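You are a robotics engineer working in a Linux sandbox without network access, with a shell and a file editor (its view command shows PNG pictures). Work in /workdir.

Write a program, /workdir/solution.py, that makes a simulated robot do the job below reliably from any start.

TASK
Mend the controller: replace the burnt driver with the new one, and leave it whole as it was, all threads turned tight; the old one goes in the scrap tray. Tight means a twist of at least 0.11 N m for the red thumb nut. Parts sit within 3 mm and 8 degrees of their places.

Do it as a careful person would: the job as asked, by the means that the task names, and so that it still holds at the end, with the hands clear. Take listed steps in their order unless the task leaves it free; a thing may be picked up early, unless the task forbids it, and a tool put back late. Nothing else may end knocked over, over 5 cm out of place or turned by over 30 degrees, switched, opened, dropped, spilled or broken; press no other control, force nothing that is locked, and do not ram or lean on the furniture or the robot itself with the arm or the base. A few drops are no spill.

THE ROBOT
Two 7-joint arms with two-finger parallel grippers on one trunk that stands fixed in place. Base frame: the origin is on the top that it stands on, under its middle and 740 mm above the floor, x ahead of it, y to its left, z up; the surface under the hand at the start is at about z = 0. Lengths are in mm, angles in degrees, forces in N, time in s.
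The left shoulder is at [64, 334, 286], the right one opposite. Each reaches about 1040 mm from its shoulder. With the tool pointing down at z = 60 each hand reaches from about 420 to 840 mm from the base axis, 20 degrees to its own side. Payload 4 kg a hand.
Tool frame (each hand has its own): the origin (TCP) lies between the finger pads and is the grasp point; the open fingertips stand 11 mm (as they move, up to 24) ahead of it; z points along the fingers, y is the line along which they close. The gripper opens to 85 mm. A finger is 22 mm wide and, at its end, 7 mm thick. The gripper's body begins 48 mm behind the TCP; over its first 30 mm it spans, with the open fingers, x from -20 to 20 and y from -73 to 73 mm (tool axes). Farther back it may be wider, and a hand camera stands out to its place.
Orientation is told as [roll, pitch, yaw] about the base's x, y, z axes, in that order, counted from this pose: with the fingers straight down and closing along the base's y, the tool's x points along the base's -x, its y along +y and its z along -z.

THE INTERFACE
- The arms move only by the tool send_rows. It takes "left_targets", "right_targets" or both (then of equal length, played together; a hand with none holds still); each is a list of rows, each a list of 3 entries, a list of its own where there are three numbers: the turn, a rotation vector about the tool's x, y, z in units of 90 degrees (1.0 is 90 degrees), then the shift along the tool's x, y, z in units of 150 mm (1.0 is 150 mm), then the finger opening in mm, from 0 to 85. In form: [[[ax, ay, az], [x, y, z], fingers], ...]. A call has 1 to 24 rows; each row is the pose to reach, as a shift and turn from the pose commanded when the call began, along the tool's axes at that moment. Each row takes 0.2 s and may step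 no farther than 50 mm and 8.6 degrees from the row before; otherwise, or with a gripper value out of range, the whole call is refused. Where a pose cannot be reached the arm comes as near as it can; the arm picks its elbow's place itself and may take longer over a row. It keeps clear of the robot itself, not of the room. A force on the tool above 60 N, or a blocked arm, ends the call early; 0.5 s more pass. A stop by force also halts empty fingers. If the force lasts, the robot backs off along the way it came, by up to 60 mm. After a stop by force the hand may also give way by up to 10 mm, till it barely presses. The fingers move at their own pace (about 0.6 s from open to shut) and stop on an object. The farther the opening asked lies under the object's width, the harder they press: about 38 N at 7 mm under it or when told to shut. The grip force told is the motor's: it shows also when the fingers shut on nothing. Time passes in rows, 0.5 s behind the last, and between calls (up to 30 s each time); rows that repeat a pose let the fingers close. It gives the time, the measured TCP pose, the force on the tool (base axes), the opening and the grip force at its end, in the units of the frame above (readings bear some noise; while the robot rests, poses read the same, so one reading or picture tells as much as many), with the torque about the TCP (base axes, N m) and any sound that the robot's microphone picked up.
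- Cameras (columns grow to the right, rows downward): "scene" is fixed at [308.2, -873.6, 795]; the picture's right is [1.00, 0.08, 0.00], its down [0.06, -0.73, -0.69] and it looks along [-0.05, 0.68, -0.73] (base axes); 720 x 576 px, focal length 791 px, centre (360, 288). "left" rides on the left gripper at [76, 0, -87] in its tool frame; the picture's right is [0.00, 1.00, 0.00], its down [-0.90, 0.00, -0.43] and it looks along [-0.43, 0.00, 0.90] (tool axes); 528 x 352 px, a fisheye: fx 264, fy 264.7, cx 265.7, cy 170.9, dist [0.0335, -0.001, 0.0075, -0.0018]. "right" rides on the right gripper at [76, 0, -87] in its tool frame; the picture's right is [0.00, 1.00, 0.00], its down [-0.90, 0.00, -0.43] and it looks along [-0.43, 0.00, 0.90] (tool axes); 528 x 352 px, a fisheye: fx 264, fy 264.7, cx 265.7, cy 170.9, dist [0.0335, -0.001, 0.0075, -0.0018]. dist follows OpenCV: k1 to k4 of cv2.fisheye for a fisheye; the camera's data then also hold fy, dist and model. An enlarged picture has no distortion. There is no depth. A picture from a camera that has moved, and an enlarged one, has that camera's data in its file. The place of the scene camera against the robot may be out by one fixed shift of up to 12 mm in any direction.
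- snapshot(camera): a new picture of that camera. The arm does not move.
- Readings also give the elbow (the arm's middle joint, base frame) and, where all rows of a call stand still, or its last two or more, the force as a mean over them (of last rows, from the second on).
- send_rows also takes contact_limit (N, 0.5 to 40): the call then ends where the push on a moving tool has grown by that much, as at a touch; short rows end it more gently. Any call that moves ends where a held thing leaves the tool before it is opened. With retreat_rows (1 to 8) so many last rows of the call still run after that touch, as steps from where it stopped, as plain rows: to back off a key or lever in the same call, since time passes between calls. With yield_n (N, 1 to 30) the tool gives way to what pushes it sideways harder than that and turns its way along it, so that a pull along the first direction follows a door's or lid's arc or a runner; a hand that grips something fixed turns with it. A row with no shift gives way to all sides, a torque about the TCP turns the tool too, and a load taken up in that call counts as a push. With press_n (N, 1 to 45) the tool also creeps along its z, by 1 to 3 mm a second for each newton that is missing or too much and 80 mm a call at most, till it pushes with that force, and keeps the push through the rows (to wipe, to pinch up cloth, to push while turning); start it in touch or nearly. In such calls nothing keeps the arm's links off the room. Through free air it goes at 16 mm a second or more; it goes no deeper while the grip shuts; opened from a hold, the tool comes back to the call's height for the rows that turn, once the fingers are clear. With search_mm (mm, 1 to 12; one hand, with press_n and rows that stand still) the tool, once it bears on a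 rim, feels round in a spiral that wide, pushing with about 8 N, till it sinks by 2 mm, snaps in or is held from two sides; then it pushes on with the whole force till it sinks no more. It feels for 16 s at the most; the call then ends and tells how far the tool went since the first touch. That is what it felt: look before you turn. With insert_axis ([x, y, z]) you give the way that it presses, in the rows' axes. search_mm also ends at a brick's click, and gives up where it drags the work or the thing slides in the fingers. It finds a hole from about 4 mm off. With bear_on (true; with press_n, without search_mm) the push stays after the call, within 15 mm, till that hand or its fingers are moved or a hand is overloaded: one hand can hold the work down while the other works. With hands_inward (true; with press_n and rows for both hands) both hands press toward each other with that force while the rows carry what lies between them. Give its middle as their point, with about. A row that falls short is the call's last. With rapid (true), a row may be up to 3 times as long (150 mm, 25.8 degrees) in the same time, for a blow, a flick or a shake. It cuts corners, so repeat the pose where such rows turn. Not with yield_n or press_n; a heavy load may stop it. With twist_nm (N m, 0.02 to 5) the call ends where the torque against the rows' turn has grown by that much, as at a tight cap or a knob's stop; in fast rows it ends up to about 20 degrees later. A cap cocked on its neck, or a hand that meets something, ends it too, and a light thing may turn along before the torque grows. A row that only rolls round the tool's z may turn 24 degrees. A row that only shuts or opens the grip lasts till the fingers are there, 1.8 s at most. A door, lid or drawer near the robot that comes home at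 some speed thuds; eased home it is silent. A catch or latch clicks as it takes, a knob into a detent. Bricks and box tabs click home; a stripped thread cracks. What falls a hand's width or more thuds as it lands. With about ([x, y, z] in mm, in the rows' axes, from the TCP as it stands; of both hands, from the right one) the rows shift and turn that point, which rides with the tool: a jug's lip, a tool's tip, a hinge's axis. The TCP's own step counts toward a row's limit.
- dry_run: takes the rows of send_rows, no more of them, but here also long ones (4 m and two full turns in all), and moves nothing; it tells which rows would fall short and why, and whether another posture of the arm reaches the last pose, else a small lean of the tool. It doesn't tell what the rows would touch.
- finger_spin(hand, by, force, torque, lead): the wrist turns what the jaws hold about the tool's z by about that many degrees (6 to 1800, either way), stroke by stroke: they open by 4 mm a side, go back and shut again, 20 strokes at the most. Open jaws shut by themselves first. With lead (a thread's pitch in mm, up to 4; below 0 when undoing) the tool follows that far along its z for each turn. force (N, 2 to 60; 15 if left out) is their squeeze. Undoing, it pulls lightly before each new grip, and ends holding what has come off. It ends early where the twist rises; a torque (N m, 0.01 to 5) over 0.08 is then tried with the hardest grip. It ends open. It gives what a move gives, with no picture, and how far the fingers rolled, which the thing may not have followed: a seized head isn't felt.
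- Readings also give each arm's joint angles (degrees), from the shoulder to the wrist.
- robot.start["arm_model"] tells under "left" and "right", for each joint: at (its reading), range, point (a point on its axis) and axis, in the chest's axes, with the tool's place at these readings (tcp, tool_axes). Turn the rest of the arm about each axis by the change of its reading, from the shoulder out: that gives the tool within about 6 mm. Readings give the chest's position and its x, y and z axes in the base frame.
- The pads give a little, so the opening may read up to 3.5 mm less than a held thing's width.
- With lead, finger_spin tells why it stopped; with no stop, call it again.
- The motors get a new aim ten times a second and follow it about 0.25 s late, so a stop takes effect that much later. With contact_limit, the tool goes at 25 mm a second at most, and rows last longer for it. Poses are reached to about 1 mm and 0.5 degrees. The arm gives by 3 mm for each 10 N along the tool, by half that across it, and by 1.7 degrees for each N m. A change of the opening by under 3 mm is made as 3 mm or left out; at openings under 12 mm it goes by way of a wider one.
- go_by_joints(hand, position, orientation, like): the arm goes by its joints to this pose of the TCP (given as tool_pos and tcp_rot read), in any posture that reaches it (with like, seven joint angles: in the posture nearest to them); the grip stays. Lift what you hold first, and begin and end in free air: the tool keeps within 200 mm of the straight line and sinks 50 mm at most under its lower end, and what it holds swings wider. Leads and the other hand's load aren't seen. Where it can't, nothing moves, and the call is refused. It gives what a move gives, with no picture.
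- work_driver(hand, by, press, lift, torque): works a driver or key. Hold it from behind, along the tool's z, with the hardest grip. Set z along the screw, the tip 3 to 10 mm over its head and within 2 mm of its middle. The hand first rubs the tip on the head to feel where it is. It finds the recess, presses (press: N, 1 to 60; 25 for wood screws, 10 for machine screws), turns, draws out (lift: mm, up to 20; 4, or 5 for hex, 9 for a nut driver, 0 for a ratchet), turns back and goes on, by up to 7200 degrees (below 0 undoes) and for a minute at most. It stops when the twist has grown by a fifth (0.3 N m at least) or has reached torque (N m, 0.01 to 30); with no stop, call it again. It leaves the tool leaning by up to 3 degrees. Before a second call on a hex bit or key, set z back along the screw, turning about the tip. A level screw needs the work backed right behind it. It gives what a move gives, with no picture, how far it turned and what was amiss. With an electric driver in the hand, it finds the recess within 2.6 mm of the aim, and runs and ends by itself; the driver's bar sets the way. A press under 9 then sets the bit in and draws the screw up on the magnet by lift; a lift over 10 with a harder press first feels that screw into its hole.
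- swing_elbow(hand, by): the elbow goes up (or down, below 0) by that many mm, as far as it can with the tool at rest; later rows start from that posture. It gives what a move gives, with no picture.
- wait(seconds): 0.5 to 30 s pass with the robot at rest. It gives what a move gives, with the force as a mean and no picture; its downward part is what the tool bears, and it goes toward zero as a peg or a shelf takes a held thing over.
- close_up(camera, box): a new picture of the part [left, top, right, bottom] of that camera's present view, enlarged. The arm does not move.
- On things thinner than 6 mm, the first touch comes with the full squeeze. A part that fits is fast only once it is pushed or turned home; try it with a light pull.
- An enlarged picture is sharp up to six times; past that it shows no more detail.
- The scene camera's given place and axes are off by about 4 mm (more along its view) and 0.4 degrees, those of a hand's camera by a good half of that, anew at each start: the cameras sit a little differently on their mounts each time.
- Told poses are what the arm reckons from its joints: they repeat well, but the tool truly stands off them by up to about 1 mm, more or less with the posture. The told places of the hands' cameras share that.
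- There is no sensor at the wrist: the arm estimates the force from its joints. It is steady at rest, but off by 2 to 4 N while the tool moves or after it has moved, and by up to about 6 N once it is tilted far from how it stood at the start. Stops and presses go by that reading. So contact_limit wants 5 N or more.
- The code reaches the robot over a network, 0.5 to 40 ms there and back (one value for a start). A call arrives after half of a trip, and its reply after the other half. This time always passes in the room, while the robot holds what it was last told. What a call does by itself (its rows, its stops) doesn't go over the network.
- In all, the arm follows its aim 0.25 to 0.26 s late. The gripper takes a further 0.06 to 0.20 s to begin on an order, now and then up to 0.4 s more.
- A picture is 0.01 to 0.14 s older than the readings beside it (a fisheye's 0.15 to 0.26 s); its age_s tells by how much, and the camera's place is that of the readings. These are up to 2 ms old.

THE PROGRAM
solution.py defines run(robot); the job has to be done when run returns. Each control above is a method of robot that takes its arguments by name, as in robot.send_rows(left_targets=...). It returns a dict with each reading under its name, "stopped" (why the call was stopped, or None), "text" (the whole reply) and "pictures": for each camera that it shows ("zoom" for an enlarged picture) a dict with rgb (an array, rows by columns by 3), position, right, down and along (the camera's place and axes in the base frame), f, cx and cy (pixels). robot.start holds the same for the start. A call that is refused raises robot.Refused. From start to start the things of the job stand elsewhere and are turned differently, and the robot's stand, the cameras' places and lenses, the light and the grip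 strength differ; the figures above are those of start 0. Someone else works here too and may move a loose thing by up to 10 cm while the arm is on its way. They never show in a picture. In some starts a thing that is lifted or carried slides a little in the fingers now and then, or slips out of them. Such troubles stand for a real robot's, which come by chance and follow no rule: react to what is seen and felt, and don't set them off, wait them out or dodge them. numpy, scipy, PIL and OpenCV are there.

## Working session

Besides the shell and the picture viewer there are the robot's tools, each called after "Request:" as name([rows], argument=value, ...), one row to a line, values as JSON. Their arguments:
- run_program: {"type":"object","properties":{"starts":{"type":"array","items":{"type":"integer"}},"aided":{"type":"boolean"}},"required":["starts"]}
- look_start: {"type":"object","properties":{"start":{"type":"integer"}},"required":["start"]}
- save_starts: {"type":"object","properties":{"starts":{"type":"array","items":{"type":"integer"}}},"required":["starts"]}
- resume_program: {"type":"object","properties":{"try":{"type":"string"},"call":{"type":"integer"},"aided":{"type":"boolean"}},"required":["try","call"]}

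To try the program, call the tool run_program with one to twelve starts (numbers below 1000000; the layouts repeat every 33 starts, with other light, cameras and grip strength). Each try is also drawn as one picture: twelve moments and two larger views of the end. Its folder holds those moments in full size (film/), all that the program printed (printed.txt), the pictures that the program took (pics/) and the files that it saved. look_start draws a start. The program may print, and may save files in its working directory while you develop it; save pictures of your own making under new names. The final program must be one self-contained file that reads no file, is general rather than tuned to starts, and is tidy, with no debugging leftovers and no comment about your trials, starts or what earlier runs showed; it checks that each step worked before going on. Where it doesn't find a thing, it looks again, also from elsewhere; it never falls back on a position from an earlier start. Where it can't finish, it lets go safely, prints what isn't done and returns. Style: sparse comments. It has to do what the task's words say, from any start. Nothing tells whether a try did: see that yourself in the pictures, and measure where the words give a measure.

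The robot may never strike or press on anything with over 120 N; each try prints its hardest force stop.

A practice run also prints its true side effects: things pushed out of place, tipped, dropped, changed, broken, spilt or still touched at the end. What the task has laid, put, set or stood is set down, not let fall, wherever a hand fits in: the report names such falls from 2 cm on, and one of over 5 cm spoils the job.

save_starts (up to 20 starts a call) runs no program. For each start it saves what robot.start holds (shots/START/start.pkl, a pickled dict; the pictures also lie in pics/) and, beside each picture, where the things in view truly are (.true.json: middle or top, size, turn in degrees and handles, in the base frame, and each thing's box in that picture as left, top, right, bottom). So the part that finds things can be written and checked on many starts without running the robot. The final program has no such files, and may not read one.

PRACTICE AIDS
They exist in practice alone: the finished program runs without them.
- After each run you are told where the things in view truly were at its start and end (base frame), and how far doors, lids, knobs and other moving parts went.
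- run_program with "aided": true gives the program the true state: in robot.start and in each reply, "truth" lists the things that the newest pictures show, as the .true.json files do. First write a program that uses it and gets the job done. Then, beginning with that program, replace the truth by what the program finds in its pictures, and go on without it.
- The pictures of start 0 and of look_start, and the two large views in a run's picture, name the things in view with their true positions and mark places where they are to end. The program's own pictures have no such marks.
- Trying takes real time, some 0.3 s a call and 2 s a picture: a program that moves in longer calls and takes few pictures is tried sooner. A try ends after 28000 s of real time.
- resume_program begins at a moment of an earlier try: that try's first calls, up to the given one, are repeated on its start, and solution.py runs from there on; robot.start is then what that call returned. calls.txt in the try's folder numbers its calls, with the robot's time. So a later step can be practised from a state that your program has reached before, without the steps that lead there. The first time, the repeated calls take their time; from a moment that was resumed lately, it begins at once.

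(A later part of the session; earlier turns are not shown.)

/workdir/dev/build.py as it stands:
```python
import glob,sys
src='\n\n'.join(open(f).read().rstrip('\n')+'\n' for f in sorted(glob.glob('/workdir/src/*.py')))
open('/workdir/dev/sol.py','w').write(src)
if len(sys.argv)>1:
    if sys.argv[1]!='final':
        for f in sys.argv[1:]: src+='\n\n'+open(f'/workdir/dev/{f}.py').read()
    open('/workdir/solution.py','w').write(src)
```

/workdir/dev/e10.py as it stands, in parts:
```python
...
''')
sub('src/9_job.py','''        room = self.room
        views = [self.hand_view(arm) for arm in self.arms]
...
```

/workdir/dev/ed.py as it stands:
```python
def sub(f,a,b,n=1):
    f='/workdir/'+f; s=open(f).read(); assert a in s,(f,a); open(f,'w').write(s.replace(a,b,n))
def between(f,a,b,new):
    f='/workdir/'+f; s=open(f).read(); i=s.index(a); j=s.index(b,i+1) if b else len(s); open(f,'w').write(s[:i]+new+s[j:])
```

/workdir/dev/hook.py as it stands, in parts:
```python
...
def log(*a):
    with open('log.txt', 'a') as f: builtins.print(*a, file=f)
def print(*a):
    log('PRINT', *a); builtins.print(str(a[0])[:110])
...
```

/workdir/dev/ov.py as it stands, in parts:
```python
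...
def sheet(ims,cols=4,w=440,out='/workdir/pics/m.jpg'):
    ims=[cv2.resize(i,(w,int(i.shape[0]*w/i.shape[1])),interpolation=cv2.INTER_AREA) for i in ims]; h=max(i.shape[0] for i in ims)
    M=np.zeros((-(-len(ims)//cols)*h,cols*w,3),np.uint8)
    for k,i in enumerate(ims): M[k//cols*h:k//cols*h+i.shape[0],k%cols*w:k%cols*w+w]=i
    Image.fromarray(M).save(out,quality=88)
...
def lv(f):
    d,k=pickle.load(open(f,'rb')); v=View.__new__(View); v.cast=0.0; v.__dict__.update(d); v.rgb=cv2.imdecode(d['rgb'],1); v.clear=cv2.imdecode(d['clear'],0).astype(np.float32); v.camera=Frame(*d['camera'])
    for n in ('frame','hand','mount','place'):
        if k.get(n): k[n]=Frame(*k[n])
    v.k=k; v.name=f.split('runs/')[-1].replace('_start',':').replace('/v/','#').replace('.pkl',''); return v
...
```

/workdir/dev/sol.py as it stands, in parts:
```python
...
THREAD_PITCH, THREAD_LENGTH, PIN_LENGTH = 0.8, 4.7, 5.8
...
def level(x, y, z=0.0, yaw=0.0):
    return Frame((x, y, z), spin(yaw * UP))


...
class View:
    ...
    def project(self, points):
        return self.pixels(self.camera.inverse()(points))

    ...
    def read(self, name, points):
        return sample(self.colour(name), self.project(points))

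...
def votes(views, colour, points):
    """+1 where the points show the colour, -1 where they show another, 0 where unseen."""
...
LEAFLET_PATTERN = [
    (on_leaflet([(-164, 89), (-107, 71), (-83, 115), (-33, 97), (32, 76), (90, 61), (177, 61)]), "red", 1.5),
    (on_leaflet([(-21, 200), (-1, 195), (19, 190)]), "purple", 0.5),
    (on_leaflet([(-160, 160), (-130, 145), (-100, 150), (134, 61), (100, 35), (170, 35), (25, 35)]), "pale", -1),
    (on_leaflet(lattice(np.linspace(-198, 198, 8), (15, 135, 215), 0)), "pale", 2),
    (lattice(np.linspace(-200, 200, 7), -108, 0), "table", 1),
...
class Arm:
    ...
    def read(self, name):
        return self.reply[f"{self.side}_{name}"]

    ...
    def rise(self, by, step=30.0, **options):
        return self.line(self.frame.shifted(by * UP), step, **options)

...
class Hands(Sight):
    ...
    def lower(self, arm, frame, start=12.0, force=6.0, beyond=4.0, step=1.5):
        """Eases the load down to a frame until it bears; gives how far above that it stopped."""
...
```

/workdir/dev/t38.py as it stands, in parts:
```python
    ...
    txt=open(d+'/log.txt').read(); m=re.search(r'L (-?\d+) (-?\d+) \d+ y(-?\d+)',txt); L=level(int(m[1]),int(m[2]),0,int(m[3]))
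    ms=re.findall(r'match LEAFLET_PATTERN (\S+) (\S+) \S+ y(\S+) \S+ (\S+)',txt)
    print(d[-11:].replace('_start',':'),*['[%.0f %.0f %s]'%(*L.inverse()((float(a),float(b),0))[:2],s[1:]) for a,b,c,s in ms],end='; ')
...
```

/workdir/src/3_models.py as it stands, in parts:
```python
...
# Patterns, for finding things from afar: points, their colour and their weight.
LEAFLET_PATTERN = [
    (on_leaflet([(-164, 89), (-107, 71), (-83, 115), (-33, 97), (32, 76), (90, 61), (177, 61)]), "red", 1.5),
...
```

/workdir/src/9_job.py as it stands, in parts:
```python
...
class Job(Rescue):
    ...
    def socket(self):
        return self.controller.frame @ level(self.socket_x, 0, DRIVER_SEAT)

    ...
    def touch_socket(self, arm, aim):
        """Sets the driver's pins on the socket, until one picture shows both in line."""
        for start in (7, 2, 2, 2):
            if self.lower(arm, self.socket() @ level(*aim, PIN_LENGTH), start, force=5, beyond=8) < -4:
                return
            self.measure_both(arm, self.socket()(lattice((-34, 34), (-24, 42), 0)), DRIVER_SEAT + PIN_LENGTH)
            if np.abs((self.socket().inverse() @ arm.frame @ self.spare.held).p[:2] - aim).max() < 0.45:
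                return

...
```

View /workdir/pics/m.jpg

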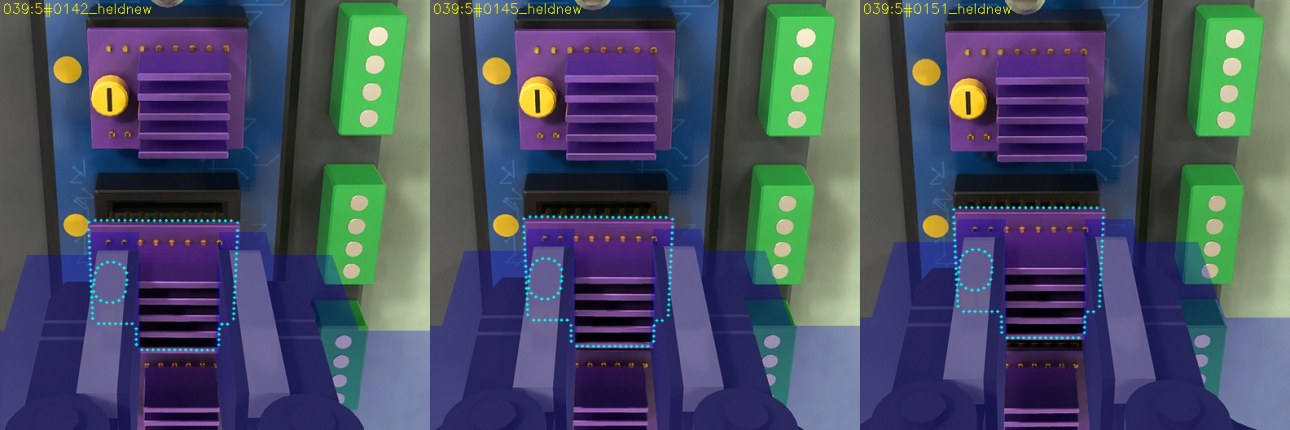

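```bash
cd /workdir; cat > dev/st3.py <<'E'
import re,glob,sys
for d in sorted(glob.glob('runs/0[3-9]*_start*')):
    if int(d[5:8])<int(sys.argv[1]): continue
    try: L=open(d+'/log.txt').read().split('\n')
    except: continue
    s=''
    for a,l in zip(L,L[1:]):
        if 'touch_socket/lower' in a and 'lower short' in l: s+=' '+l.split()[-1]+'@'+re.search(r' p \S+ \S+ (\S+)',a)[1][1:]
        if 'pins off' in l: print(d[5:].replace('_start',':')+s,end=' |'); break
E
python3 dev/st3.py 32
```

```text
032:49 |032:50 |032:51 |032:52 |032:54 |032:58 |032:60 |034:66 0.3@9.9 |034:67 -1.3@7.2 0.1@7.3 |034:68 0.1@7.9 -0.2@7.7 |034:69 -0.2@6.8 0.2@7.0 |034:70 -0.3@8.0 0.1@8.1 |034:71 0.5@8.0 |034:73 -0.8@7.5 |034:74 -0.2@7.9 -0.5@7.4 0.2@7.6 -0.1@7.5 |034:75 -0.1@9.8 |034:76 -0.5@7.2 -0.3@6.9 1.9@8.8 -1.8@7.0 |034:84 1.1@9.4 -0.8@8.6 |034:89 -0.0@8.1 |035:69 0.1@7.4 |035:77 1.3@8.9 0.2@9.1 -1.7@7.4 0.5@7.9 |035:78 -0.4@7.1 |035:79 -0.4@7.7 |035:80 0.2@7.7 -0.2@7.5 |035:81 -0.2@8.8 0.1@8.9 |035:82 -0.5@7.9 0.4@8.3 -0.2@8.1 |035:83 0.1@8.0 0.1@8.1 |035:85 0.4@7.9 |035:88 0.5@8.0 |035:90 0.9@8.3 -0.2@8.1 |039:101 -0.7@7.8 0.1@7.9 |039:29 0.3@7.3 |039:36 -0.5@7.9 |039:40 0.5@8.4 |039:49 0.0@7.2 0.4@7.6 -0.4@7.2 |039:5 1.9@9.1 -1.4@7.7 1.4@9.1 -1.1@8.0 |039:50 0.6@8.1 |039:51 -0.3@7.9 0.1@8.0 |039:67 -0.3@7.6 |039:75 -0.3@7.6 |
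```

```bash
cd /workdir; cat > /tmp/e.py <<'E'
import sys; sys.path.insert(0,'/workdir/dev')
from ed import *
sub('src/9_job.py','''        for start in (7, 2, 2, 2):
            if self.lower(arm, self.socket() @ level(*aim, PIN_LENGTH), start, force=5, beyond=8) < -4:
                return
''','''        for start in (7, 2, 2, 2, 2, 2):
            short = self.lower(arm, self.socket() @ level(*aim, PIN_LENGTH), start, force=5, beyond=8)
            if short < -4:
                return
            if short > 0.8:
                # A stop may leave the hand a little above the touch.
                arm.rise(-min(short, 2))
''')
E
python3 /tmp/e.py; python3 dev/build.py hook; python3 -c "
print([ (s,s%33) for s in range(103,135) if s%33 not in (6,20) and s!=120])"
```

```text
[(103, 4), (104, 5), (106, 7), (107, 8), (108, 9), (109, 10), (110, 11), (111, 12), (112, 13), (113, 14), (114, 15), (115, 16), (116, 17), (117, 18), (118, 19), (121, 22), (122, 23), (123, 24), (124, 25), (125, 26), (126, 27), (127, 28), (128, 29), (129, 30), (130, 31), (131, 32), (132, 0), (133, 1), (134, 2)]
```

Request:
run_program(starts=[103,104,106,107,108,109,110,111,112,113,114,115], aided=true)

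```text
start 103: the program ran to its end; ended at 665 s after 343 calls; force stops 0; side effects: none; picture: runs/040_start103/film.png
truly, at the start (base frame, mm): plotter controller middle [132.0, 133.0, 33.0], turned -163.0 degrees; fan hood middle [132.0, 133.0, 36.0], turned -163.0 degrees; driver middle [157.0, 38.0, 11.0], turned 28.0 degrees; red thumb nut middle [186.0, 149.0, 63.0], turned -163.0 degrees; red thumb nut middle [79.0, 117.0, 63.0], turned -163.0 degrees; scrap tray top [225.0, -75.0, 4.0], turned -90.0 degrees; leaflet middle [472.0, 164.0, 133.0], turned -77.0 degrees; scrap tray middle [225.0, -75.0, 14.0], turned -90.0 degrees; spares holder middle [95.0, -65.0, 6.0], turned -90.0 degrees
truly, at the end (base frame, mm): plotter controller middle [133.0, 130.0, 33.0], turned -161.0 degrees; fan hood middle [133.0, 130.0, 36.0], turned -161.0 degrees; driver middle [133.0, 130.0, 32.0], turned -161.0 degrees; red thumb nut middle [186.0, 148.0, 63.0], turned 40.0 degrees; red thumb nut middle [80.0, 112.0, 63.0], turned -35.0 degrees; burnt driver middle [228.0, -52.0, 15.0], turned -180.0 degrees; scrap tray top [225.0, -75.0, 4.0], turned -90.0 degrees; spares holder middle [95.0, -65.0, 6.0], turned -90.0 degrees; scrap tray middle [225.0, -75.0, 14.0], turned -90.0 degrees
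The controller is mended.

start 104: the program ran to its end; ended at 666 s after 354 calls; force stops 0; side effects: none; picture: runs/040_start104/film.png
truly, at the start (base frame, mm): plotter controller middle [325.0, 297.0, 33.0], turned -75.0 degrees; fan hood middle [325.0, 297.0, 36.0], turned -75.0 degrees; driver middle [238.0, 149.0, 11.0], turned -130.0 degrees; red thumb nut middle [311.0, 352.0, 63.0], turned -75.0 degrees; red thumb nut middle [339.0, 243.0, 63.0], turned -75.0 degrees; scrap tray top [128.0, 111.0, 4.0], turned -76.0 degrees; leaflet middle [468.0, 80.0, 133.0], turned -137.0 degrees; scrap tray middle [128.0, 111.0, 14.0], turned -76.0 degrees
truly, at the end (base frame, mm): plotter controller middle [323.0, 301.0, 33.0], turned -77.0 degrees; fan hood middle [324.0, 301.0, 36.0], turned -77.0 degrees; driver middle [323.0, 301.0, 32.0], turned -77.0 degrees; red thumb nut middle [310.0, 356.0, 63.0], turned 60.0 degrees; red thumb nut middle [336.0, 247.0, 63.0], turned -56.0 degrees; burnt driver middle [133.0, 91.0, 15.0], turned -150.0 degrees; scrap tray top [128.0, 111.0, 4.0], turned -76.0 degrees; leaflet middle [468.0, 80.0, 133.0], turned -137.0 degrees
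The controller is mended.

start 106: the program ran to its end; ended at 636 s after 325 calls; force stops 0; side effects: none; picture: runs/040_start106/film.png
truly, at the start (base frame, mm): plotter controller middle [136.0, -90.0, 33.0], turned 101.0 degrees; fan hood middle [136.0, -90.0, 36.0], turned 101.0 degrees; driver middle [133.0, 37.0, 11.0], turned 151.0 degrees; red thumb nut middle [147.0, -145.0, 63.0], turned 101.0 degrees; red thumb nut middle [126.0, -35.0, 63.0], turned 101.0 degrees; scrap tray top [50.0, 126.0, 4.0], turned -173.0 degrees
truly, at the end (base frame, mm): plotter controller middle [138.0, -91.0, 33.0], turned 101.0 degrees; fan hood middle [138.0, -91.0, 36.0], turned 101.0 degrees; driver middle [138.0, -91.0, 32.0], turned 101.0 degrees; red thumb nut middle [148.0, -146.0, 63.0], turned -106.0 degrees; red thumb nut middle [127.0, -36.0, 63.0], turned -83.0 degrees; burnt driver middle [49.0, 127.0, 15.0], turned 120.0 degrees; scrap tray top [50.0, 126.0, 4.0], turned -173.0 degrees; leaflet middle [-212.0, -1.0, 133.0], turned 107.0 degrees; scrap tray middle [50.0, 126.0, 14.0], turned -173.0 degrees; spares holder middle [155.0, 215.0, 6.0], turned 90.0 degrees
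The controller is mended.

start 107: the program ran to its end; ended at 885 s after 462 calls; force stops 0; side effects: none; picture: runs/040_start107/film.png
truly, at the start (base frame, mm): plotter controller middle [143.0, -44.0, 33.0], turned 104.0 degrees; fan hood middle [143.0, -44.0, 36.0], turned 104.0 degrees; driver middle [225.0, 201.0, 11.0], turned -91.0 degrees; red thumb nut middle [156.0, -98.0, 63.0], turned 104.0 degrees; red thumb nut middle [129.0, 10.0, 63.0], turned 104.0 degrees; scrap tray top [55.0, 150.0, 4.0], turned 2.0 degrees; spares holder middle [155.0, 215.0, 6.0], turned 90.0 degrees
truly, at the end (base frame, mm): plotter controller middle [145.0, -49.0, 33.0], turned 104.0 degrees; fan hood middle [145.0, -48.0, 36.0], turned 105.0 degrees; driver middle [145.0, -49.0, 32.0], turned 104.0 degrees; red thumb nut middle [159.0, -103.0, 63.0], turned -44.0 degrees; red thumb nut middle [131.0, 6.0, 63.0], turned -121.0 degrees; burnt driver middle [76.0, 153.0, 15.0], turned 120.0 degrees; scrap tray top [55.0, 150.0, 4.0], turned 2.0 degrees; scrap tray middle [55.0, 150.0, 14.0], turned 2.0 degrees; leaflet middle [-191.0, -75.0, 133.0], turned 90.0 degrees; spares holder middle [155.0, 215.0, 6.0], turned 90.0 degrees
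find the parts: the leaflet is nowhere to be seen
find the parts: the leaflet is nowhere to be seen
find the parts: the leaflet is nowhere to be seen
find the parts: the leaflet is nowhere to be seen
find the parts: the leaflet is nowhere to be seen
The controller is mended.

start 108: the program ran to its end; ended at 714 s after 350 calls; force stops 0; side effects: none; picture: runs/040_start108/film.png
truly, at the start (base frame, mm): plotter controller middle [269.0, -243.0, 33.0], turned -19.0 degrees; fan hood middle [269.0, -243.0, 36.0], turned -19.0 degrees; driver middle [189.0, -385.0, 11.0], turned -34.0 degrees; red thumb nut middle [216.0, -224.0, 63.0], turned -19.0 degrees; red thumb nut middle [322.0, -261.0, 63.0], turned -19.0 degrees; scrap tray top [393.0, -383.0, 4.0], turned -120.0 degrees; leaflet middle [451.0, -126.0, 133.0], turned -45.0 degrees; scrap tray middle [393.0, -383.0, 14.0], turned -120.0 degrees; spares holder middle [325.0, -474.0, 6.0], turned -45.0 degrees
truly, at the end (base frame, mm): plotter controller middle [269.0, -242.0, 33.0], turned -20.0 degrees; fan hood middle [270.0, -241.0, 36.0], turned -20.0 degrees; driver middle [269.0, -242.0, 32.0], turned -20.0 degrees; red thumb nut middle [217.0, -223.0, 63.0], turned 164.0 degrees; red thumb nut middle [322.0, -260.0, 63.0], turned 50.0 degrees; burnt driver middle [384.0, -400.0, 15.0], turned -60.0 degrees; scrap tray top [393.0, -383.0, 4.0], turned -120.0 degrees
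The controller is mended.

start 109: the program ran to its end; ended at 705 s after 353 calls; force stops 0; side effects: none; picture: runs/040_start109/film.png
truly, at the start (base frame, mm): plotter controller middle [184.0, -52.0, 33.0], turned 137.0 degrees; fan hood middle [184.0, -52.0, 36.0], turned 137.0 degrees; driver middle [22.0, -236.0, 11.0], turned -90.0 degrees; red thumb nut middle [225.0, -90.0, 63.0], turned 137.0 degrees; red thumb nut middle [143.0, -14.0, 63.0], turned 137.0 degrees; scrap tray top [25.0, 125.0, 4.0], turned 90.0 degrees; spares holder middle [155.0, 115.0, 6.0], turned 90.0 degrees
truly, at the end (base frame, mm): plotter controller middle [184.0, -51.0, 33.0], turned 137.0 degrees; fan hood middle [184.0, -51.0, 36.0], turned 137.0 degrees; red thumb nut middle [225.0, -89.0, 63.0], turned 60.0 degrees; red thumb nut middle [142.0, -13.0, 63.0], turned -100.0 degrees; burnt driver middle [25.0, 121.0, 15.0], turned 150.0 degrees; scrap tray top [25.0, 125.0, 4.0], turned 90.0 degrees; spares holder middle [155.0, 115.0, 6.0], turned 90.0 degrees; scrap tray middle [25.0, 125.0, 14.0], turned 90.0 degrees
The controller is mended.

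start 110: the program ran to its end; ended at 675 s after 349 calls; force stops 0; side effects: none; picture: runs/040_start110/film.png
truly, at the start (base frame, mm): plotter controller middle [101.0, -138.0, 33.0], turned -20.0 degrees; fan hood middle [101.0, -138.0, 36.0], turned -20.0 degrees; driver middle [306.0, -275.0, 11.0], turned -89.0 degrees; red thumb nut middle [48.0, -119.0, 63.0], turned -20.0 degrees; red thumb nut middle [153.0, -157.0, 63.0], turned -20.0 degrees; scrap tray top [366.0, -371.0, 4.0], turned -54.0 degrees; leaflet middle [521.0, -66.0, 133.0], turned -43.0 degrees; spares holder middle [325.0, -474.0, 6.0], turned -45.0 degrees; scrap tray middle [366.0, -371.0, 14.0], turned -54.0 degrees
truly, at the end (base frame, mm): plotter controller middle [102.0, -135.0, 33.0], turned -22.0 degrees; fan hood middle [102.0, -136.0, 36.0], turned -22.0 degrees; driver middle [132.0, -147.0, 34.0], turned -22.0 degrees; red thumb nut middle [50.0, -115.0, 63.0], turned 126.0 degrees; red thumb nut middle [154.0, -156.0, 63.0], turned 37.0 degrees; burnt driver middle [355.0, -355.0, 15.0], turned 0.0 degrees; scrap tray top [366.0, -371.0, 4.0], turned -54.0 degrees
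put the hood back: the hood slipped out
The controller is mended.

start 111: the program ran to its end; ended at 754 s after 378 calls; force stops 0; side effects: none; picture: runs/040_start111/film.png
truly, at the start (base frame, mm): plotter controller middle [233.0, -301.0, 33.0], turned -94.0 degrees; fan hood middle [233.0, -301.0, 36.0], turned -94.0 degrees; driver middle [375.0, -263.0, 11.0], turned 28.0 degrees; red thumb nut middle [236.0, -245.0, 63.0], turned -94.0 degrees; red thumb nut middle [229.0, -356.0, 63.0], turned -94.0 degrees; scrap tray top [424.0, -389.0, 4.0], turned -45.0 degrees; leaflet middle [447.0, -87.0, 133.0], turned -56.0 degrees; spares holder middle [325.0, -474.0, 6.0], turned -45.0 degrees; scrap tray middle [424.0, -389.0, 14.0], turned -45.0 degrees
truly, at the end (base frame, mm): plotter controller middle [231.0, -301.0, 33.0], turned -93.0 degrees; fan hood middle [231.0, -300.0, 36.0], turned -93.0 degrees; driver middle [231.0, -301.0, 32.0], turned -93.0 degrees; red thumb nut middle [234.0, -245.0, 63.0], turned 42.0 degrees; red thumb nut middle [228.0, -356.0, 63.0], turned 51.0 degrees; burnt driver middle [412.0, -375.0, 15.0], turned -60.0 degrees; scrap tray top [424.0, -389.0, 4.0], turned -45.0 degrees
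The controller is mended.

start 112: the program ran to its end; ended at 658 s after 338 calls; force stops 0; side effects: none; picture: runs/040_start112/film.png
truly, at the start (base frame, mm): plotter controller middle [263.0, 233.0, 33.0], turned -81.0 degrees; fan hood middle [263.0, 233.0, 36.0], turned -81.0 degrees; driver middle [150.0, 268.0, 11.0], turned -115.0 degrees; red thumb nut middle [255.0, 289.0, 63.0], turned -81.0 degrees; red thumb nut middle [272.0, 178.0, 63.0], turned -81.0 degrees; scrap tray top [196.0, -17.0, 4.0], turned -172.0 degrees; leaflet middle [494.0, 161.0, 133.0], turned -84.0 degrees; scrap tray middle [196.0, -17.0, 14.0], turned -172.0 degrees; spares holder middle [95.0, -65.0, 6.0], turned -90.0 degrees
truly, at the end (base frame, mm): plotter controller middle [263.0, 232.0, 33.0], turned -81.0 degrees; fan hood middle [263.0, 232.0, 36.0], turned -81.0 degrees; driver middle [262.0, 232.0, 33.0], turned -81.0 degrees; red thumb nut middle [254.0, 287.0, 63.0], turned 74.0 degrees; red thumb nut middle [271.0, 177.0, 63.0], turned 32.0 degrees; burnt driver middle [215.0, -17.0, 15.0], turned -90.0 degrees; scrap tray top [196.0, -17.0, 4.0], turned -172.0 degrees; scrap tray middle [196.0, -17.0, 14.0], turned -172.0 degrees; spares holder middle [95.0, -65.0, 6.0], turned -90.0 degrees
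The controller is mended.

start 113: the program ran to its end; ended at 673 s after 354 calls; force stops 0; side effects: none; picture: runs/040_start113/film.png
truly, at the start (base frame, mm): plotter controller middle [202.0, 142.0, 33.0], turned -19.0 degrees; fan hood middle [202.0, 142.0, 36.0], turned -19.0 degrees; driver middle [36.0, 81.0, 11.0], turned -158.0 degrees; red thumb nut middle [149.0, 160.0, 63.0], turned -19.0 degrees; red thumb nut middle [256.0, 124.0, 63.0], turned -19.0 degrees; scrap tray top [240.0, -26.0, 4.0], turned 65.0 degrees; leaflet middle [500.0, 22.0, 133.0], turned -98.0 degrees; scrap tray middle [240.0, -26.0, 14.0], turned 65.0 degrees
truly, at the end (base frame, mm): plotter controller middle [202.0, 140.0, 33.0], turned -19.0 degrees; fan hood middle [203.0, 141.0, 36.0], turned -19.0 degrees; driver middle [202.0, 140.0, 32.0], turned -19.0 degrees; red thumb nut middle [149.0, 158.0, 63.0], turned 119.0 degrees; red thumb nut middle [255.0, 122.0, 63.0], turned -4.0 degrees; burnt driver middle [249.0, -8.0, 15.0], turned -30.0 degrees; scrap tray top [240.0, -26.0, 4.0], turned 65.0 degrees; scrap tray middle [240.0, -26.0, 14.0], turned 65.0 degrees; spares holder middle [95.0, -165.0, 6.0], turned -90.0 degrees
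The controller is mended.

start 114: the program ran to its end; ended at 727 s after 365 calls; force stops 0; side effects: none; picture: runs/040_start114/film.png
truly, at the start (base frame, mm): plotter controller middle [286.0, -216.0, 33.0], turned -20.0 degrees; fan hood middle [286.0, -216.0, 36.0], turned -20.0 degrees; driver middle [192.0, -355.0, 11.0], turned 64.0 degrees; red thumb nut middle [233.0, -197.0, 63.0], turned -20.0 degrees; red thumb nut middle [339.0, -235.0, 63.0], turned -20.0 degrees; scrap tray top [394.0, -415.0, 4.0], turned 142.0 degrees; leaflet middle [539.0, -71.0, 133.0], turned -45.0 degrees; spares holder middle [325.0, -474.0, 6.0], turned -45.0 degrees; scrap tray middle [394.0, -415.0, 14.0], turned 142.0 degrees
truly, at the end (base frame, mm): plotter controller middle [284.0, -215.0, 33.0], turned -21.0 degrees; fan hood middle [284.0, -216.0, 36.0], turned -21.0 degrees; driver middle [284.0, -215.0, 32.0], turned -21.0 degrees; red thumb nut middle [232.0, -195.0, 63.0], turned 96.0 degrees; red thumb nut middle [336.0, -235.0, 63.0], turned -120.0 degrees; burnt driver middle [381.0, -403.0, 15.0], turned -60.0 degrees; scrap tray top [394.0, -415.0, 4.0], turned 142.0 degrees
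The controller is mended.

start 115: the program ran to its end; ended at 817 s after 417 calls; force stops 0; side effects: none; picture: runs/040_start115/film.png
truly, at the start (base frame, mm): plotter controller middle [242.0, -274.0, 33.0], turned -30.0 degrees; fan hood middle [242.0, -274.0, 36.0], turned -30.0 degrees; driver middle [174.0, -414.0, 11.0], turned 158.0 degrees; red thumb nut middle [193.0, -246.0, 63.0], turned -30.0 degrees; red thumb nut middle [290.0, -301.0, 63.0], turned -30.0 degrees; scrap tray top [393.0, -378.0, 4.0], turned 2.0 degrees; leaflet middle [467.0, -110.0, 133.0], turned -53.0 degrees; spares holder middle [325.0, -474.0, 6.0], turned -45.0 degrees; scrap tray middle [393.0, -378.0, 14.0], turned 2.0 degrees
truly, at the end (base frame, mm): plotter controller middle [243.0, -272.0, 33.0], turned -31.0 degrees; fan hood middle [243.0, -272.0, 36.0], turned -31.0 degrees; driver middle [215.0, -256.0, 34.0], turned -31.0 degrees; driver middle [270.0, -289.0, 34.0], turned -31.0 degrees; driver middle [243.0, -272.0, 32.0], turned -31.0 degrees; red thumb nut middle [195.0, -244.0, 63.0], turned -157.0 degrees; red thumb nut middle [291.0, -301.0, 63.0], turned 89.0 degrees; burnt driver middle [371.0, -381.0, 15.0], turned 30.0 degrees; scrap tray top [393.0, -378.0, 4.0], turned 2.0 degrees
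fit the new driver: the new driver slipped out
The controller is mended.
```

```bash
cd /workdir; grep -E "match LEAFLET|snapshot" runs/040_start107/log.txt | sed -E 's/TRUE.*//; s/_PATTERN//; s/ t[0-9.]+ [a-z_/]+ snapshot//; s/   match LEAFLET//; s/ 0.0 y/ y/; s/ t0.0//; s/\.[0-9] / /g' | head -60 | tr '\n' ';'; echo; ls runs/040_start107/v | head -45 | tr '\n' ' '; grep -n -i "leaflet" src/3_models.py; sed -n '/^def on_leaflet/,/^LEAFLET_PATTERN/p' src/3_models.py | head -40; cat dev/ov.py | head -50
```

```text
#3 tNone survey/scene_view snapshot scene ;#4 tNone hand_view/picture snapshot left ;#5 tNone hand_view/picture snapshot right ; 102 362 y79 0.31; 111 -51 y67 0.18; 147 271 y95 0.20; 18 -337 y68 0.26;#11 tNone hand_view/picture snapshot right ; -194 -65 y88 0.33; 100 342 y-95 0.23; 111 -51 y67 0.18; 147 271 y95 0.20; 18 -337 y68 0.26;#14 tNone hand_view/picture snapshot right ; -194 -65 y88 0.33; 123 59 y79 0.17; 100 342 y-95 0.23; 111 -51 y67 0.18; 147 271 y95 0.20; 18 -337 y68 0.26;#16 tNone hand_view/picture snapshot right ; 83 365 y91 0.25; 33 -253 y70 0.25; 123 59 y79 0.17; 100 342 y-95 0.23; 111 -51 y67 0.18; 147 271 y95 0.20; 18 -337 y68 0.26;#18 tNone hand_view/picture snapshot right ;#21 tNone survey/scene_view snapshot scene ;#22 tNone hand_view/picture snapshot left ;#23 tNone hand_view/picture snapshot right ; -32 327 y145 0.25; -119 385 y144 0.17; 33 -256 y70 0.23; 67 366 y91 0.25;#26 tNone hand_view/picture snapshot right ; -32 327 y145 0.25; 40 -255 y66 0.19; -119 385 y144 0.17; 33 -256 y70 0.23; 67 366 y91 0.25;#28 tNone hand_view/picture snapshot right ; -195 -60 y91 0.32; 37 -259 y72 0.22; 40 -255 y66 0.19; -119 385 y144 0.17; 33 -256 y70 0.23; 67 366 y91 0.25;#30 tNone hand_view/picture snapshot right ; -195 -60 y91 0.32; 49 392 y100 0.22;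 37 -259 y72 0.22; 40 -255 y66 0.19; -119 385 y144 0.17; 33 -256 y70 0.23; 67 366 y91 0.25;#32 tNone hand_view/picture snapshot right ;#35 tNone survey/scene_view snapshot scene ;#36 tNone hand_view/picture snapshot left ;
0003_scene.pkl 0004_wide.pkl 0005_wide.pkl 0009_cal.pkl 0011_wide.pkl 0014_wide.pkl 0016_wide.pkl 0018_wide.pkl 0021_scene.pkl 0022_wide.pkl 0023_wide.pkl 0026_wide.pkl 0028_wide.pkl 0030_wide.pkl 0032_wide.pkl 0035_scene.pkl 0036_wide.pkl 0037_wide.pkl 0039_wide.pkl 0041_wide.pkl 0043_wide.pkl 0045_wide.pkl 0048_scene.pkl 0049_wide.pkl 0050_wide.pkl 0052_wide.pkl 0054_wide.pkl 0056_wide.pkl 0058_wide.pkl 0061_scene.pkl 0062_wide.pkl 0063_wide.pkl 0065_wide.pkl 0067_wide.pkl 0069_wide.pkl 0073_wide.pkl 0076_scene.pkl 0077_wide.pkl 0078_wide.pkl 0080_wide.pkl 0092_wide.pkl 0098_wide.pkl 0104_wide.pkl 0121_thumb.pkl 0129_thumb.pkl 1:def on_leaflet(marks):
6:LEAFLET_PATTERN = [
7:    (on_leaflet([(-164, 89), (-107, 71), (-83, 115), (-33, 97), (32, 76), (90, 61), (177, 61)]), "red", 1.5),
8:    (on_leaflet([(-21, 200), (-1, 195), (19, 190)]), "purple", 0.5),
9:    (on_leaflet([(-160, 160), (-130, 145), (-100, 150), (134, 61), (100, 35), (170, 35), (25, 35)]), "pale", -1),
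10:    (on_leaflet(lattice(np.linspace(-198, 198, 8), (15, 135, 215), 0)), "pale", 2),
def on_leaflet(marks):
    return np.array([(x, -94 + 0.53 * z, z) for x, z, *_ in marks], float)


# Patterns, for finding things from afar: points, their colour and their weight.
LEAFLET_PATTERN = [
import sys,pickle; sys.path.insert(0,'/workdir/dev')
from sol import *
from PIL import Image
np.set_printoptions(precision=2,suppress=True,linewidth=200)
def overlay(v,parts,f,text=''):
    im=v.rgb.copy(); im[v.clear<.5]=(im[v.clear<.5]*.7+(0,0,60)).astype(np.uint8)
    if f is not None:
        pr=edge_probes(v,parts,f)
        if pr:
            for u in pr[1]: cv2.circle(im,(int((u[0]-.5)*4),int((u[1]-.5)*4)),5,(0,255,255),-1,cv2.LINE_AA,2)
    cv2.putText(im,text,(3,16),0,.55,(255,255,0),1); return im
def sheet(ims,cols=4,w=440,out='/workdir/pics/m.jpg'):
    ims=[cv2.resize(i,(w,int(i.shape[0]*w/i.shape[1])),interpolation=cv2.INTER_AREA) for i in ims]; h=max(i.shape[0] for i in ims)
    M=np.zeros((-(-len(ims)//cols)*h,cols*w,3),np.uint8)
    for k,i in enumerate(ims): M[k//cols*h:k//cols*h+i.shape[0],k%cols*w:k%cols*w+w]=i
    Image.fromarray(M).save(out,quality=88)
def bundle(data,pf,x0,sig,fr,reaches=(2,1.2,.8,.6,.5,.4,.4),names=None):
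    """data: list of (view,frame[,extra]); pf(x,frame,view,*extra)->parts with fixed topology"""
    x=np.array(x0,float); sig=np.array(sig,float); F=[d[1] for d in data]; fr=np.array(fr,float); mv=np.zeros((len(F),6)); n=len(x)
    for reach in reaches:
        rows=[];rhs=[]
        for i,d in enumerate(data):
            v=d[0]; f=F[i]; parts=pf(x,f,v,*d[2:]); sc=v.scale(f.p); local,pix,nor,idx=edge_probes(v,parts,f)
            dparts=[pf(x+.01*e,f,v,*d[2:]) for e in np.eye(n)]
            for k in set(idx):
                o=idx==k; off,seen=edge_offsets(v,parts[k][1],pix[o],nor[o],max(reach*sc,2)); g=seen&np.isfinite(off)
                if not g.any(): continue
                L=local[o][g]; w=f(L); u=pix[o][g]; nn=nor[o][g]
                S=np.stack([((v.project(w+.01*e)-u)*nn).sum(1)*100 for e in np.eye(3)],1)
                P=parts[k][0]; ri=cv2.convexHull(v.project(f(P)).astype(np.float32),returnPoints=False)[:,0]; rj=np.roll(ri,-1)
                A=P[ri];B=P[rj]; t=np.clip(((L[:,None]-A)*(B-A)).sum(-1)/(((B-A)**2).sum(-1)+1e-9),0,1); e=length(A+t[...,None]*(B-A)-L[:,None]).argmin(1); t=t[np.arange(len(L)),e][:,None]
                J=np.zeros((len(L),n+6*len(F)))
                for m in range(n):
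                    D=(dparts[m][k][0]-P)*100; J[:,m]=(((D[ri[e]]*(1-t)+D[rj[e]]*t)@f.R.T)*S).sum(1)*sig[m]
                J[:,n+6*i:n+6*i+6]=np.hstack([S,np.radians(np.cross(w-f.p,S))])*fr
                rows.append(J/sc); rhs.append(off[g]/sc)
        J=np.vstack(rows); r=np.concatenate(rhs); st=np.zeros(J.shape[1]); prior=np.r_[(x-x0)/np.maximum(sig,1e-9),mv.ravel()]
        for wd in (1,.6,.4,.3):
            W=1/(1+((r-J@st)/(wd*reach))**2)**2/.25**2; st=np.linalg.solve((J.T*W)@J+np.eye(len(st)),(J.T*W)@r-prior)
        x+=st[:n]*sig; s=st[n:].reshape(-1,6); mv+=s
        F=[Frame(f.p+(c*fr)[:3],spin((c*fr)[3:])@f.R) for f,c in zip(F,s)]
    res=np.abs(r-J@st); sd=np.sqrt(np.diag(np.linalg.inv((J.T*W)@J+np.eye(len(st)))))[:n]*sig
    print(' '.join(f'{a}={b:.2f}({c:.2f})' for a,b,c in zip(names.split(),x,sd)),'| med res %.3f p80 %.3f'%(np.median(res),np.percentile(res,80)))
    return x,F
import glob
def lv(f):
    d,k=pickle.load(open(f,'rb')); v=View.__new__(View); v.cast=0.0; v.__dict__.update(d); v.rgb=cv2.imdecode(d['rgb'],1); v.clear=cv2.imdecode(d['clear'],0).astype(np.float32); v.camera=Frame(*d['camera'])
    for n in ('frame','hand','mount','place'):
        if k.get(n): k[n]=Frame(*k[n])
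    v.k=k; v.name=f.split('runs/')[-1].replace('_start',':').replace('/v/','#').replace('.pkl',''); return v
```

```bash
cd /workdir; sed -n 1,175p src/2_views.py
```

```text
TABLE_GREEN = 0.12


class View:
    """A picture, the camera that took it, and what of it the robot hides."""

    def __init__(self, picture, camera=None, cast=0.0):
        self.rgb = picture["rgb"]
        axes = np.array([picture[k] for k in ("right", "down", "along")], float).T
        self.camera = camera or Frame(picture["position"], axes)
        self.focal = np.array([picture["f"], picture.get("fy", picture["f"])], float)
        self.centre = np.array([picture["cx"], picture["cy"]], float)
        self.fisheye = picture["dist"] if picture.get("model") == "fisheye" else None
        self.size = np.array(self.rgb.shape[1::-1])
        self.clear = np.ones(self.rgb.shape[:2], np.float32)
        self.cast, self.colours = cast, None

    def bent(self, angle):
        return angle * np.polyval([*self.fisheye[::-1], 1], angle ** 2)

    def pixels(self, local):
        across = length(local[..., :2]) + 1e-9
        if self.fisheye is None:
            scale = 1 / np.maximum(local[..., 2], 0.05 * across)
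        else:
            scale = self.bent(np.minimum(np.arctan2(across, local[..., 2]), 1.6)) / across
        return self.centre + self.focal * local[..., :2] * scale[..., None]

    def project(self, points):
        return self.pixels(self.camera.inverse()(points))

    def at_height(self, pixel, z):
        flat = (np.asarray(pixel, float) - self.centre) / self.focal
        if self.fisheye is not None:
            angles = np.linspace(0, 1.5, 300)
            radius = length(flat) + 1e-9
            flat = flat * (np.tan(np.interp(radius, self.bent(angles), angles)) / radius)[..., None]
        ray = flat @ self.camera.R[:, :2].T + self.camera.R[:, 2]
        return self.camera.p + ray * ((z - self.camera.p[2]) / np.minimum(ray[..., 2], -0.05))[..., None]

    def scale(self, point):
        """Pixels to a millimetre there."""
        local = self.camera.inverse()(point)
        return self.focal[0] / max(local[2] if self.fisheye is None else length(local), 1)

    def outline(self, points):
        return cv2.convexHull(self.project(points).astype(np.float32))[:, 0]

    def hide(self, points):
        if self.camera.inverse()(points)[:, 2].max() > 0:
            cv2.fillConvexPoly(self.clear, self.outline(points).astype(np.int32), 0)

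    def without(self, bodies):
        view = copy.copy(self)
        view.clear = self.clear.copy()
        for body in bodies:
            view.hide(body)
        return view

    def colour(self, name):
        """How much each pixel, from 0 to 1, has that colour."""
        if self.colours is None:
            self.colours = colour_maps(self.rgb, self.clear, self.cast)
        return self.colours[name]

    def read(self, name, points):
        return sample(self.colour(name), self.project(points))

    def balance(self):
        """Learns the camera's green cast from the table, the greenest of the wide surfaces, if that is in view."""
        casts = self.colour("greenish") + self.cast - TABLE_GREEN
        casts = casts[(self.clear > 0) & (self.colour("light") > -0.5) & (casts < 0.09)]
        if len(casts) > 0.1 * self.clear.size:
            cast = float(np.median(casts[casts > np.percentile(casts, 91) - 0.035]))
            if cast > self.cast - 0.045:
                self.cast, self.colours = cast, None


def colour_maps(rgb, clear, cast):
    smooth = cv2.GaussianBlur(rgb.astype(np.float32), (0, 0), 0.8)
    r, g, b = np.moveaxis(np.log(smooth + 10) - np.float32((0, cast, 0)), -1, 0)
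    light = smooth.max(-1)
    light = light / np.percentile(light[clear > 0] if clear.any() else light, 70)
    greenish = cv2.GaussianBlur(g - np.maximum((r + b) / 2, r - 0.19), (0, 0), 1.0)
    maps = {
        "red": ramp(r - np.maximum(g, b), 0.25, 0.55) * ramp(g - b, 0.5, 0.35),
        "purple": ramp(np.minimum(r, b) - g, 0.04, 0.2) * ramp(b - g, 0.1, 0.3) * ramp(b - r, -0.2, -0.05),
        "yellow": ramp(np.minimum(r, g) - b, 0.22, 0.42) * ramp(r - g, -0.15, -0.05) * ramp(light, 0.35, 0.6),
        "blue": ramp(b - r, 0.25, 0.55) * ramp(g - r, 0.0, 0.15),
        "green": ramp(g - np.maximum(r, b), 0.2, 0.4),
        "table": ramp(greenish, 0.06, 0.1) * ramp(greenish, 0.32, 0.24) * ramp(light, 0.25, 0.4),
        "light": np.log(light + 0.1),
        "greenish": greenish,
    }
    plain = 1 - np.maximum.reduce([maps[k] for k in ("red", "purple", "yellow", "blue", "green", "table")])
    maps["plain"] = plain
    maps["pale"] = plain * ramp(light, 0.6, 0.85)
    maps["dark"] = plain * ramp(light, 0.8, 0.55) * clear
    maps["shade"], maps["any"] = -maps["light"], 2 * maps["light"]
    return {name: image.astype(np.float32) for name, image in maps.items()}


def sample(image, pixels):
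    grid = (pixels - 0.5).astype(np.float32).reshape(len(pixels), -1, 2)
    return cv2.remap(image, grid[..., 0], grid[..., 1], cv2.INTER_LINEAR).reshape(pixels.shape[:-1])


def blobs(view, colour, z):
    """Patches of a colour, as their place at height z and their area in mm2."""
    mask = (view.colour(colour) > 0.5).astype(np.uint8)
    gap = 2 * int(max(view.scale(view.at_height(view.size / 2, z)), 1)) + 1
    mask = cv2.morphologyEx(mask, cv2.MORPH_CLOSE, np.ones((gap, gap), np.uint8))
    _, _, stats, middles = cv2.connectedComponentsWithStats(mask)
    found = []
    for count, middle in zip(stats[1:, cv2.CC_STAT_AREA], middles[1:]):
        if count >= 10:
            place = view.at_height(middle + 0.5, z)
            found.append((place, count / view.scale(place) ** 2))
    return found


def floor_grid(centre, span, step, z=0.0):
    ticks = np.arange(-round(span / step), round(span / step) + 1) * step
    x, y = np.meshgrid(centre[0] + ticks, centre[1] + ticks, indexing="ij")
    return np.stack([x, y, np.full(x.shape, z)], -1)


def votes(views, colour, points):
    """+1 where the points show the colour, -1 where they show another, 0 where unseen."""
    total = seen = 0
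    for view in views:
        pixels = view.project(points)
        clear = sample(view.clear, pixels)
        total = total + clear * (2 * sample(view.colour(colour), pixels) - 1)
        seen = seen + clear
    return total / np.maximum(seen, 1)


def sweep(views, pattern, centre, span, step, yaws):
    """Tries a pattern of coloured points at every place and yaw; gives the best with its score."""
    pad = int(max(length(points[:, :2]).max() for points, _, _ in pattern) / step) + 2
    n = 2 * round(span / step) + 1
    layers = {}
    for points, colour, _ in pattern:
        for z in set(points[:, 2]):
            if (colour, z) not in layers:
                grid = floor_grid(centre, (n // 2 + pad) * step, step, centre[2] + z)
                layers[colour, z] = votes(views, colour, grid)
    whole = sum(abs(weight) for _, _, weight in pattern)
    best = (None, -2.0)
    for yaw in yaws:
        score = np.zeros((n, n), np.float32)
        turn = spin(yaw * UP).T / step
        for points, colour, weight in pattern:
            cells = np.rint(points @ turn).astype(int) + pad
            part = sum(layers[colour, z][i:i + n, j:j + n] for (i, j, _), z in zip(cells, points[:, 2]))
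            score += part * (weight / len(points) / whole)
        i, j = np.unravel_index(cv2.GaussianBlur(score, (0, 0), 0.7).argmax(), score.shape)
        if score[i, j] > best[1]:
            place = centre + step * np.array([i - n // 2, j - n // 2, 0])
            best = (level(*place, yaw), float(score[i, j]))
    return best


def match(views, pattern, centre, span, yaws, step=5):
    rough, _ = sweep(views, pattern, np.asarray(centre, float), span, step, yaws)
    return sweep(views, pattern, rough.p, 2 * step, 1.5, rough.yaw + np.arange(-6, 6.1, 1))


def edge_probes(view, parts, frame):
    """Points along the outlines of convex parts: place in the part, pixel, outward normal, part."""
    found = []
    hulls = [view.outline(frame(points)) for points, _ in parts]
    for k, (points, colour) in enumerate(parts):
        if colour is None:
```

```bash
cd /workdir; cat > dev/t50.py <<'E'
from ov import *
d='/workdir/runs/040_start107/v/'
L=level(-191,-75,0,90)
ims=[]
for n in '0003_scene 0011_wide 0014_wide 0016_wide 0028_wide 0080_wide'.split():
    v=lv(d+n+'.pkl'); im=v.rgb.copy(); im[v.clear<.5]=(im[v.clear<.5]*.7+(0,0,60)).astype(np.uint8)
    for P,c,w in LEAFLET_PATTERN:
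        for u in v.project(L(P)): cv2.circle(im,(int(u[0]),int(u[1])),3,{'red':(255,0,255),'purple':(0,0,255),'pale':(0,255,255) if w>0 else (255,255,0)}[c],1)
    cv2.putText(im,n,(3,16),0,.55,(255,255,0),1); ims.append(im)
    print(n,v.camera.p.round(),[(round(float(votes([v],c,L(P)).mean()),2),int((votes([v],c,L(P))!=0).sum())) for P,c,w in LEAFLET_PATTERN])
sheet(ims,3,500)
E
cd dev; python3 t50.py
```

```text
Traceback (most recent call last):
  File "/workdir/dev/t50.py", line 8, in <module>
    for u in v.project(L(P)): cv2.circle(im,(int(u[0]),int(u[1])),3,{'red':(255,0,255),'purple':(0,0,255),'pale':(0,255,255) if w>0 else (255,255,0)}[c],1)
                                                                    ~~~~~~~~~~~~~~~~~~~~~~~~~~~~~~~~~~~~~~~~~~~~~~~~~~~~~~~~~~~~~~~~~~~~~~~~~~~~~~~~~^^^
KeyError: 'table'
```

View /workdir/pics/m.jpg

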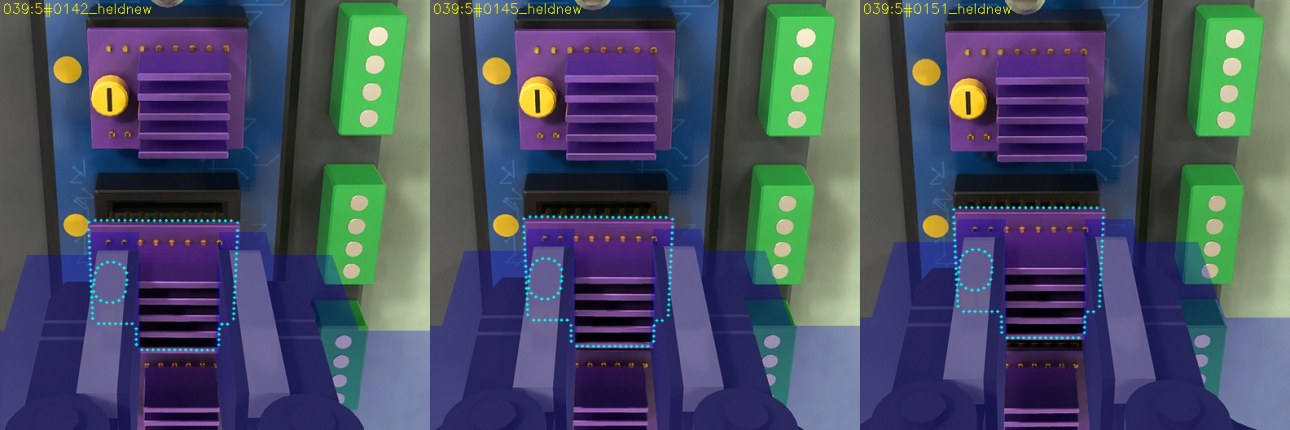

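```bash
cd /workdir; sed -n 6,13p src/3_models.py; cd dev; sed -i "s/'purple':(0,0,255),/'purple':(0,0,255),'table':(0,255,0),/" t50.py; python3 t50.py
```

```text
LEAFLET_PATTERN = [
    (on_leaflet([(-164, 89), (-107, 71), (-83, 115), (-33, 97), (32, 76), (90, 61), (177, 61)]), "red", 1.5),
    (on_leaflet([(-21, 200), (-1, 195), (19, 190)]), "purple", 0.5),
    (on_leaflet([(-160, 160), (-130, 145), (-100, 150), (134, 61), (100, 35), (170, 35), (25, 35)]), "pale", -1),
    (on_leaflet(lattice(np.linspace(-198, 198, 8), (15, 135, 215), 0)), "pale", 2),
    (lattice(np.linspace(-200, 200, 7), -108, 0), "table", 1),
]
HOOD_TOP = lattice((-64, -40, -26, 26, 40, 64), (-22, 22), 40)
0003_scene [422. 706. 579.] [(-0.43, 3), (-0.33, 1), (0.0, 0), (0.17, 9), (0.57, 4)]
0011_wide [ 41.  20. 423.] [(0.14, 1), (0.0, 0), (-0.14, 1), (0.08, 3), (0.29, 2)]
0014_wide [281.  -3. 441.] [(0.0, 0), (0.0, 0), (0.0, 0), (0.0, 0), (0.0, 0)]
0016_wide [247.  41. 431.] [(0.0, 0), (0.0, 0), (0.0, 0), (0.0, 0), (0.0, 0)]
0028_wide [229.  22. 446.] [(0.0, 0), (0.0, 0), (0.0, 0), (0.0, 0), (0.0, 0)]
0080_wide [ 89. -12. 442.] [(0.0, 0), (0.0, 0), (0.0, 0), (0.0, 0), (0.0, 0)]
```

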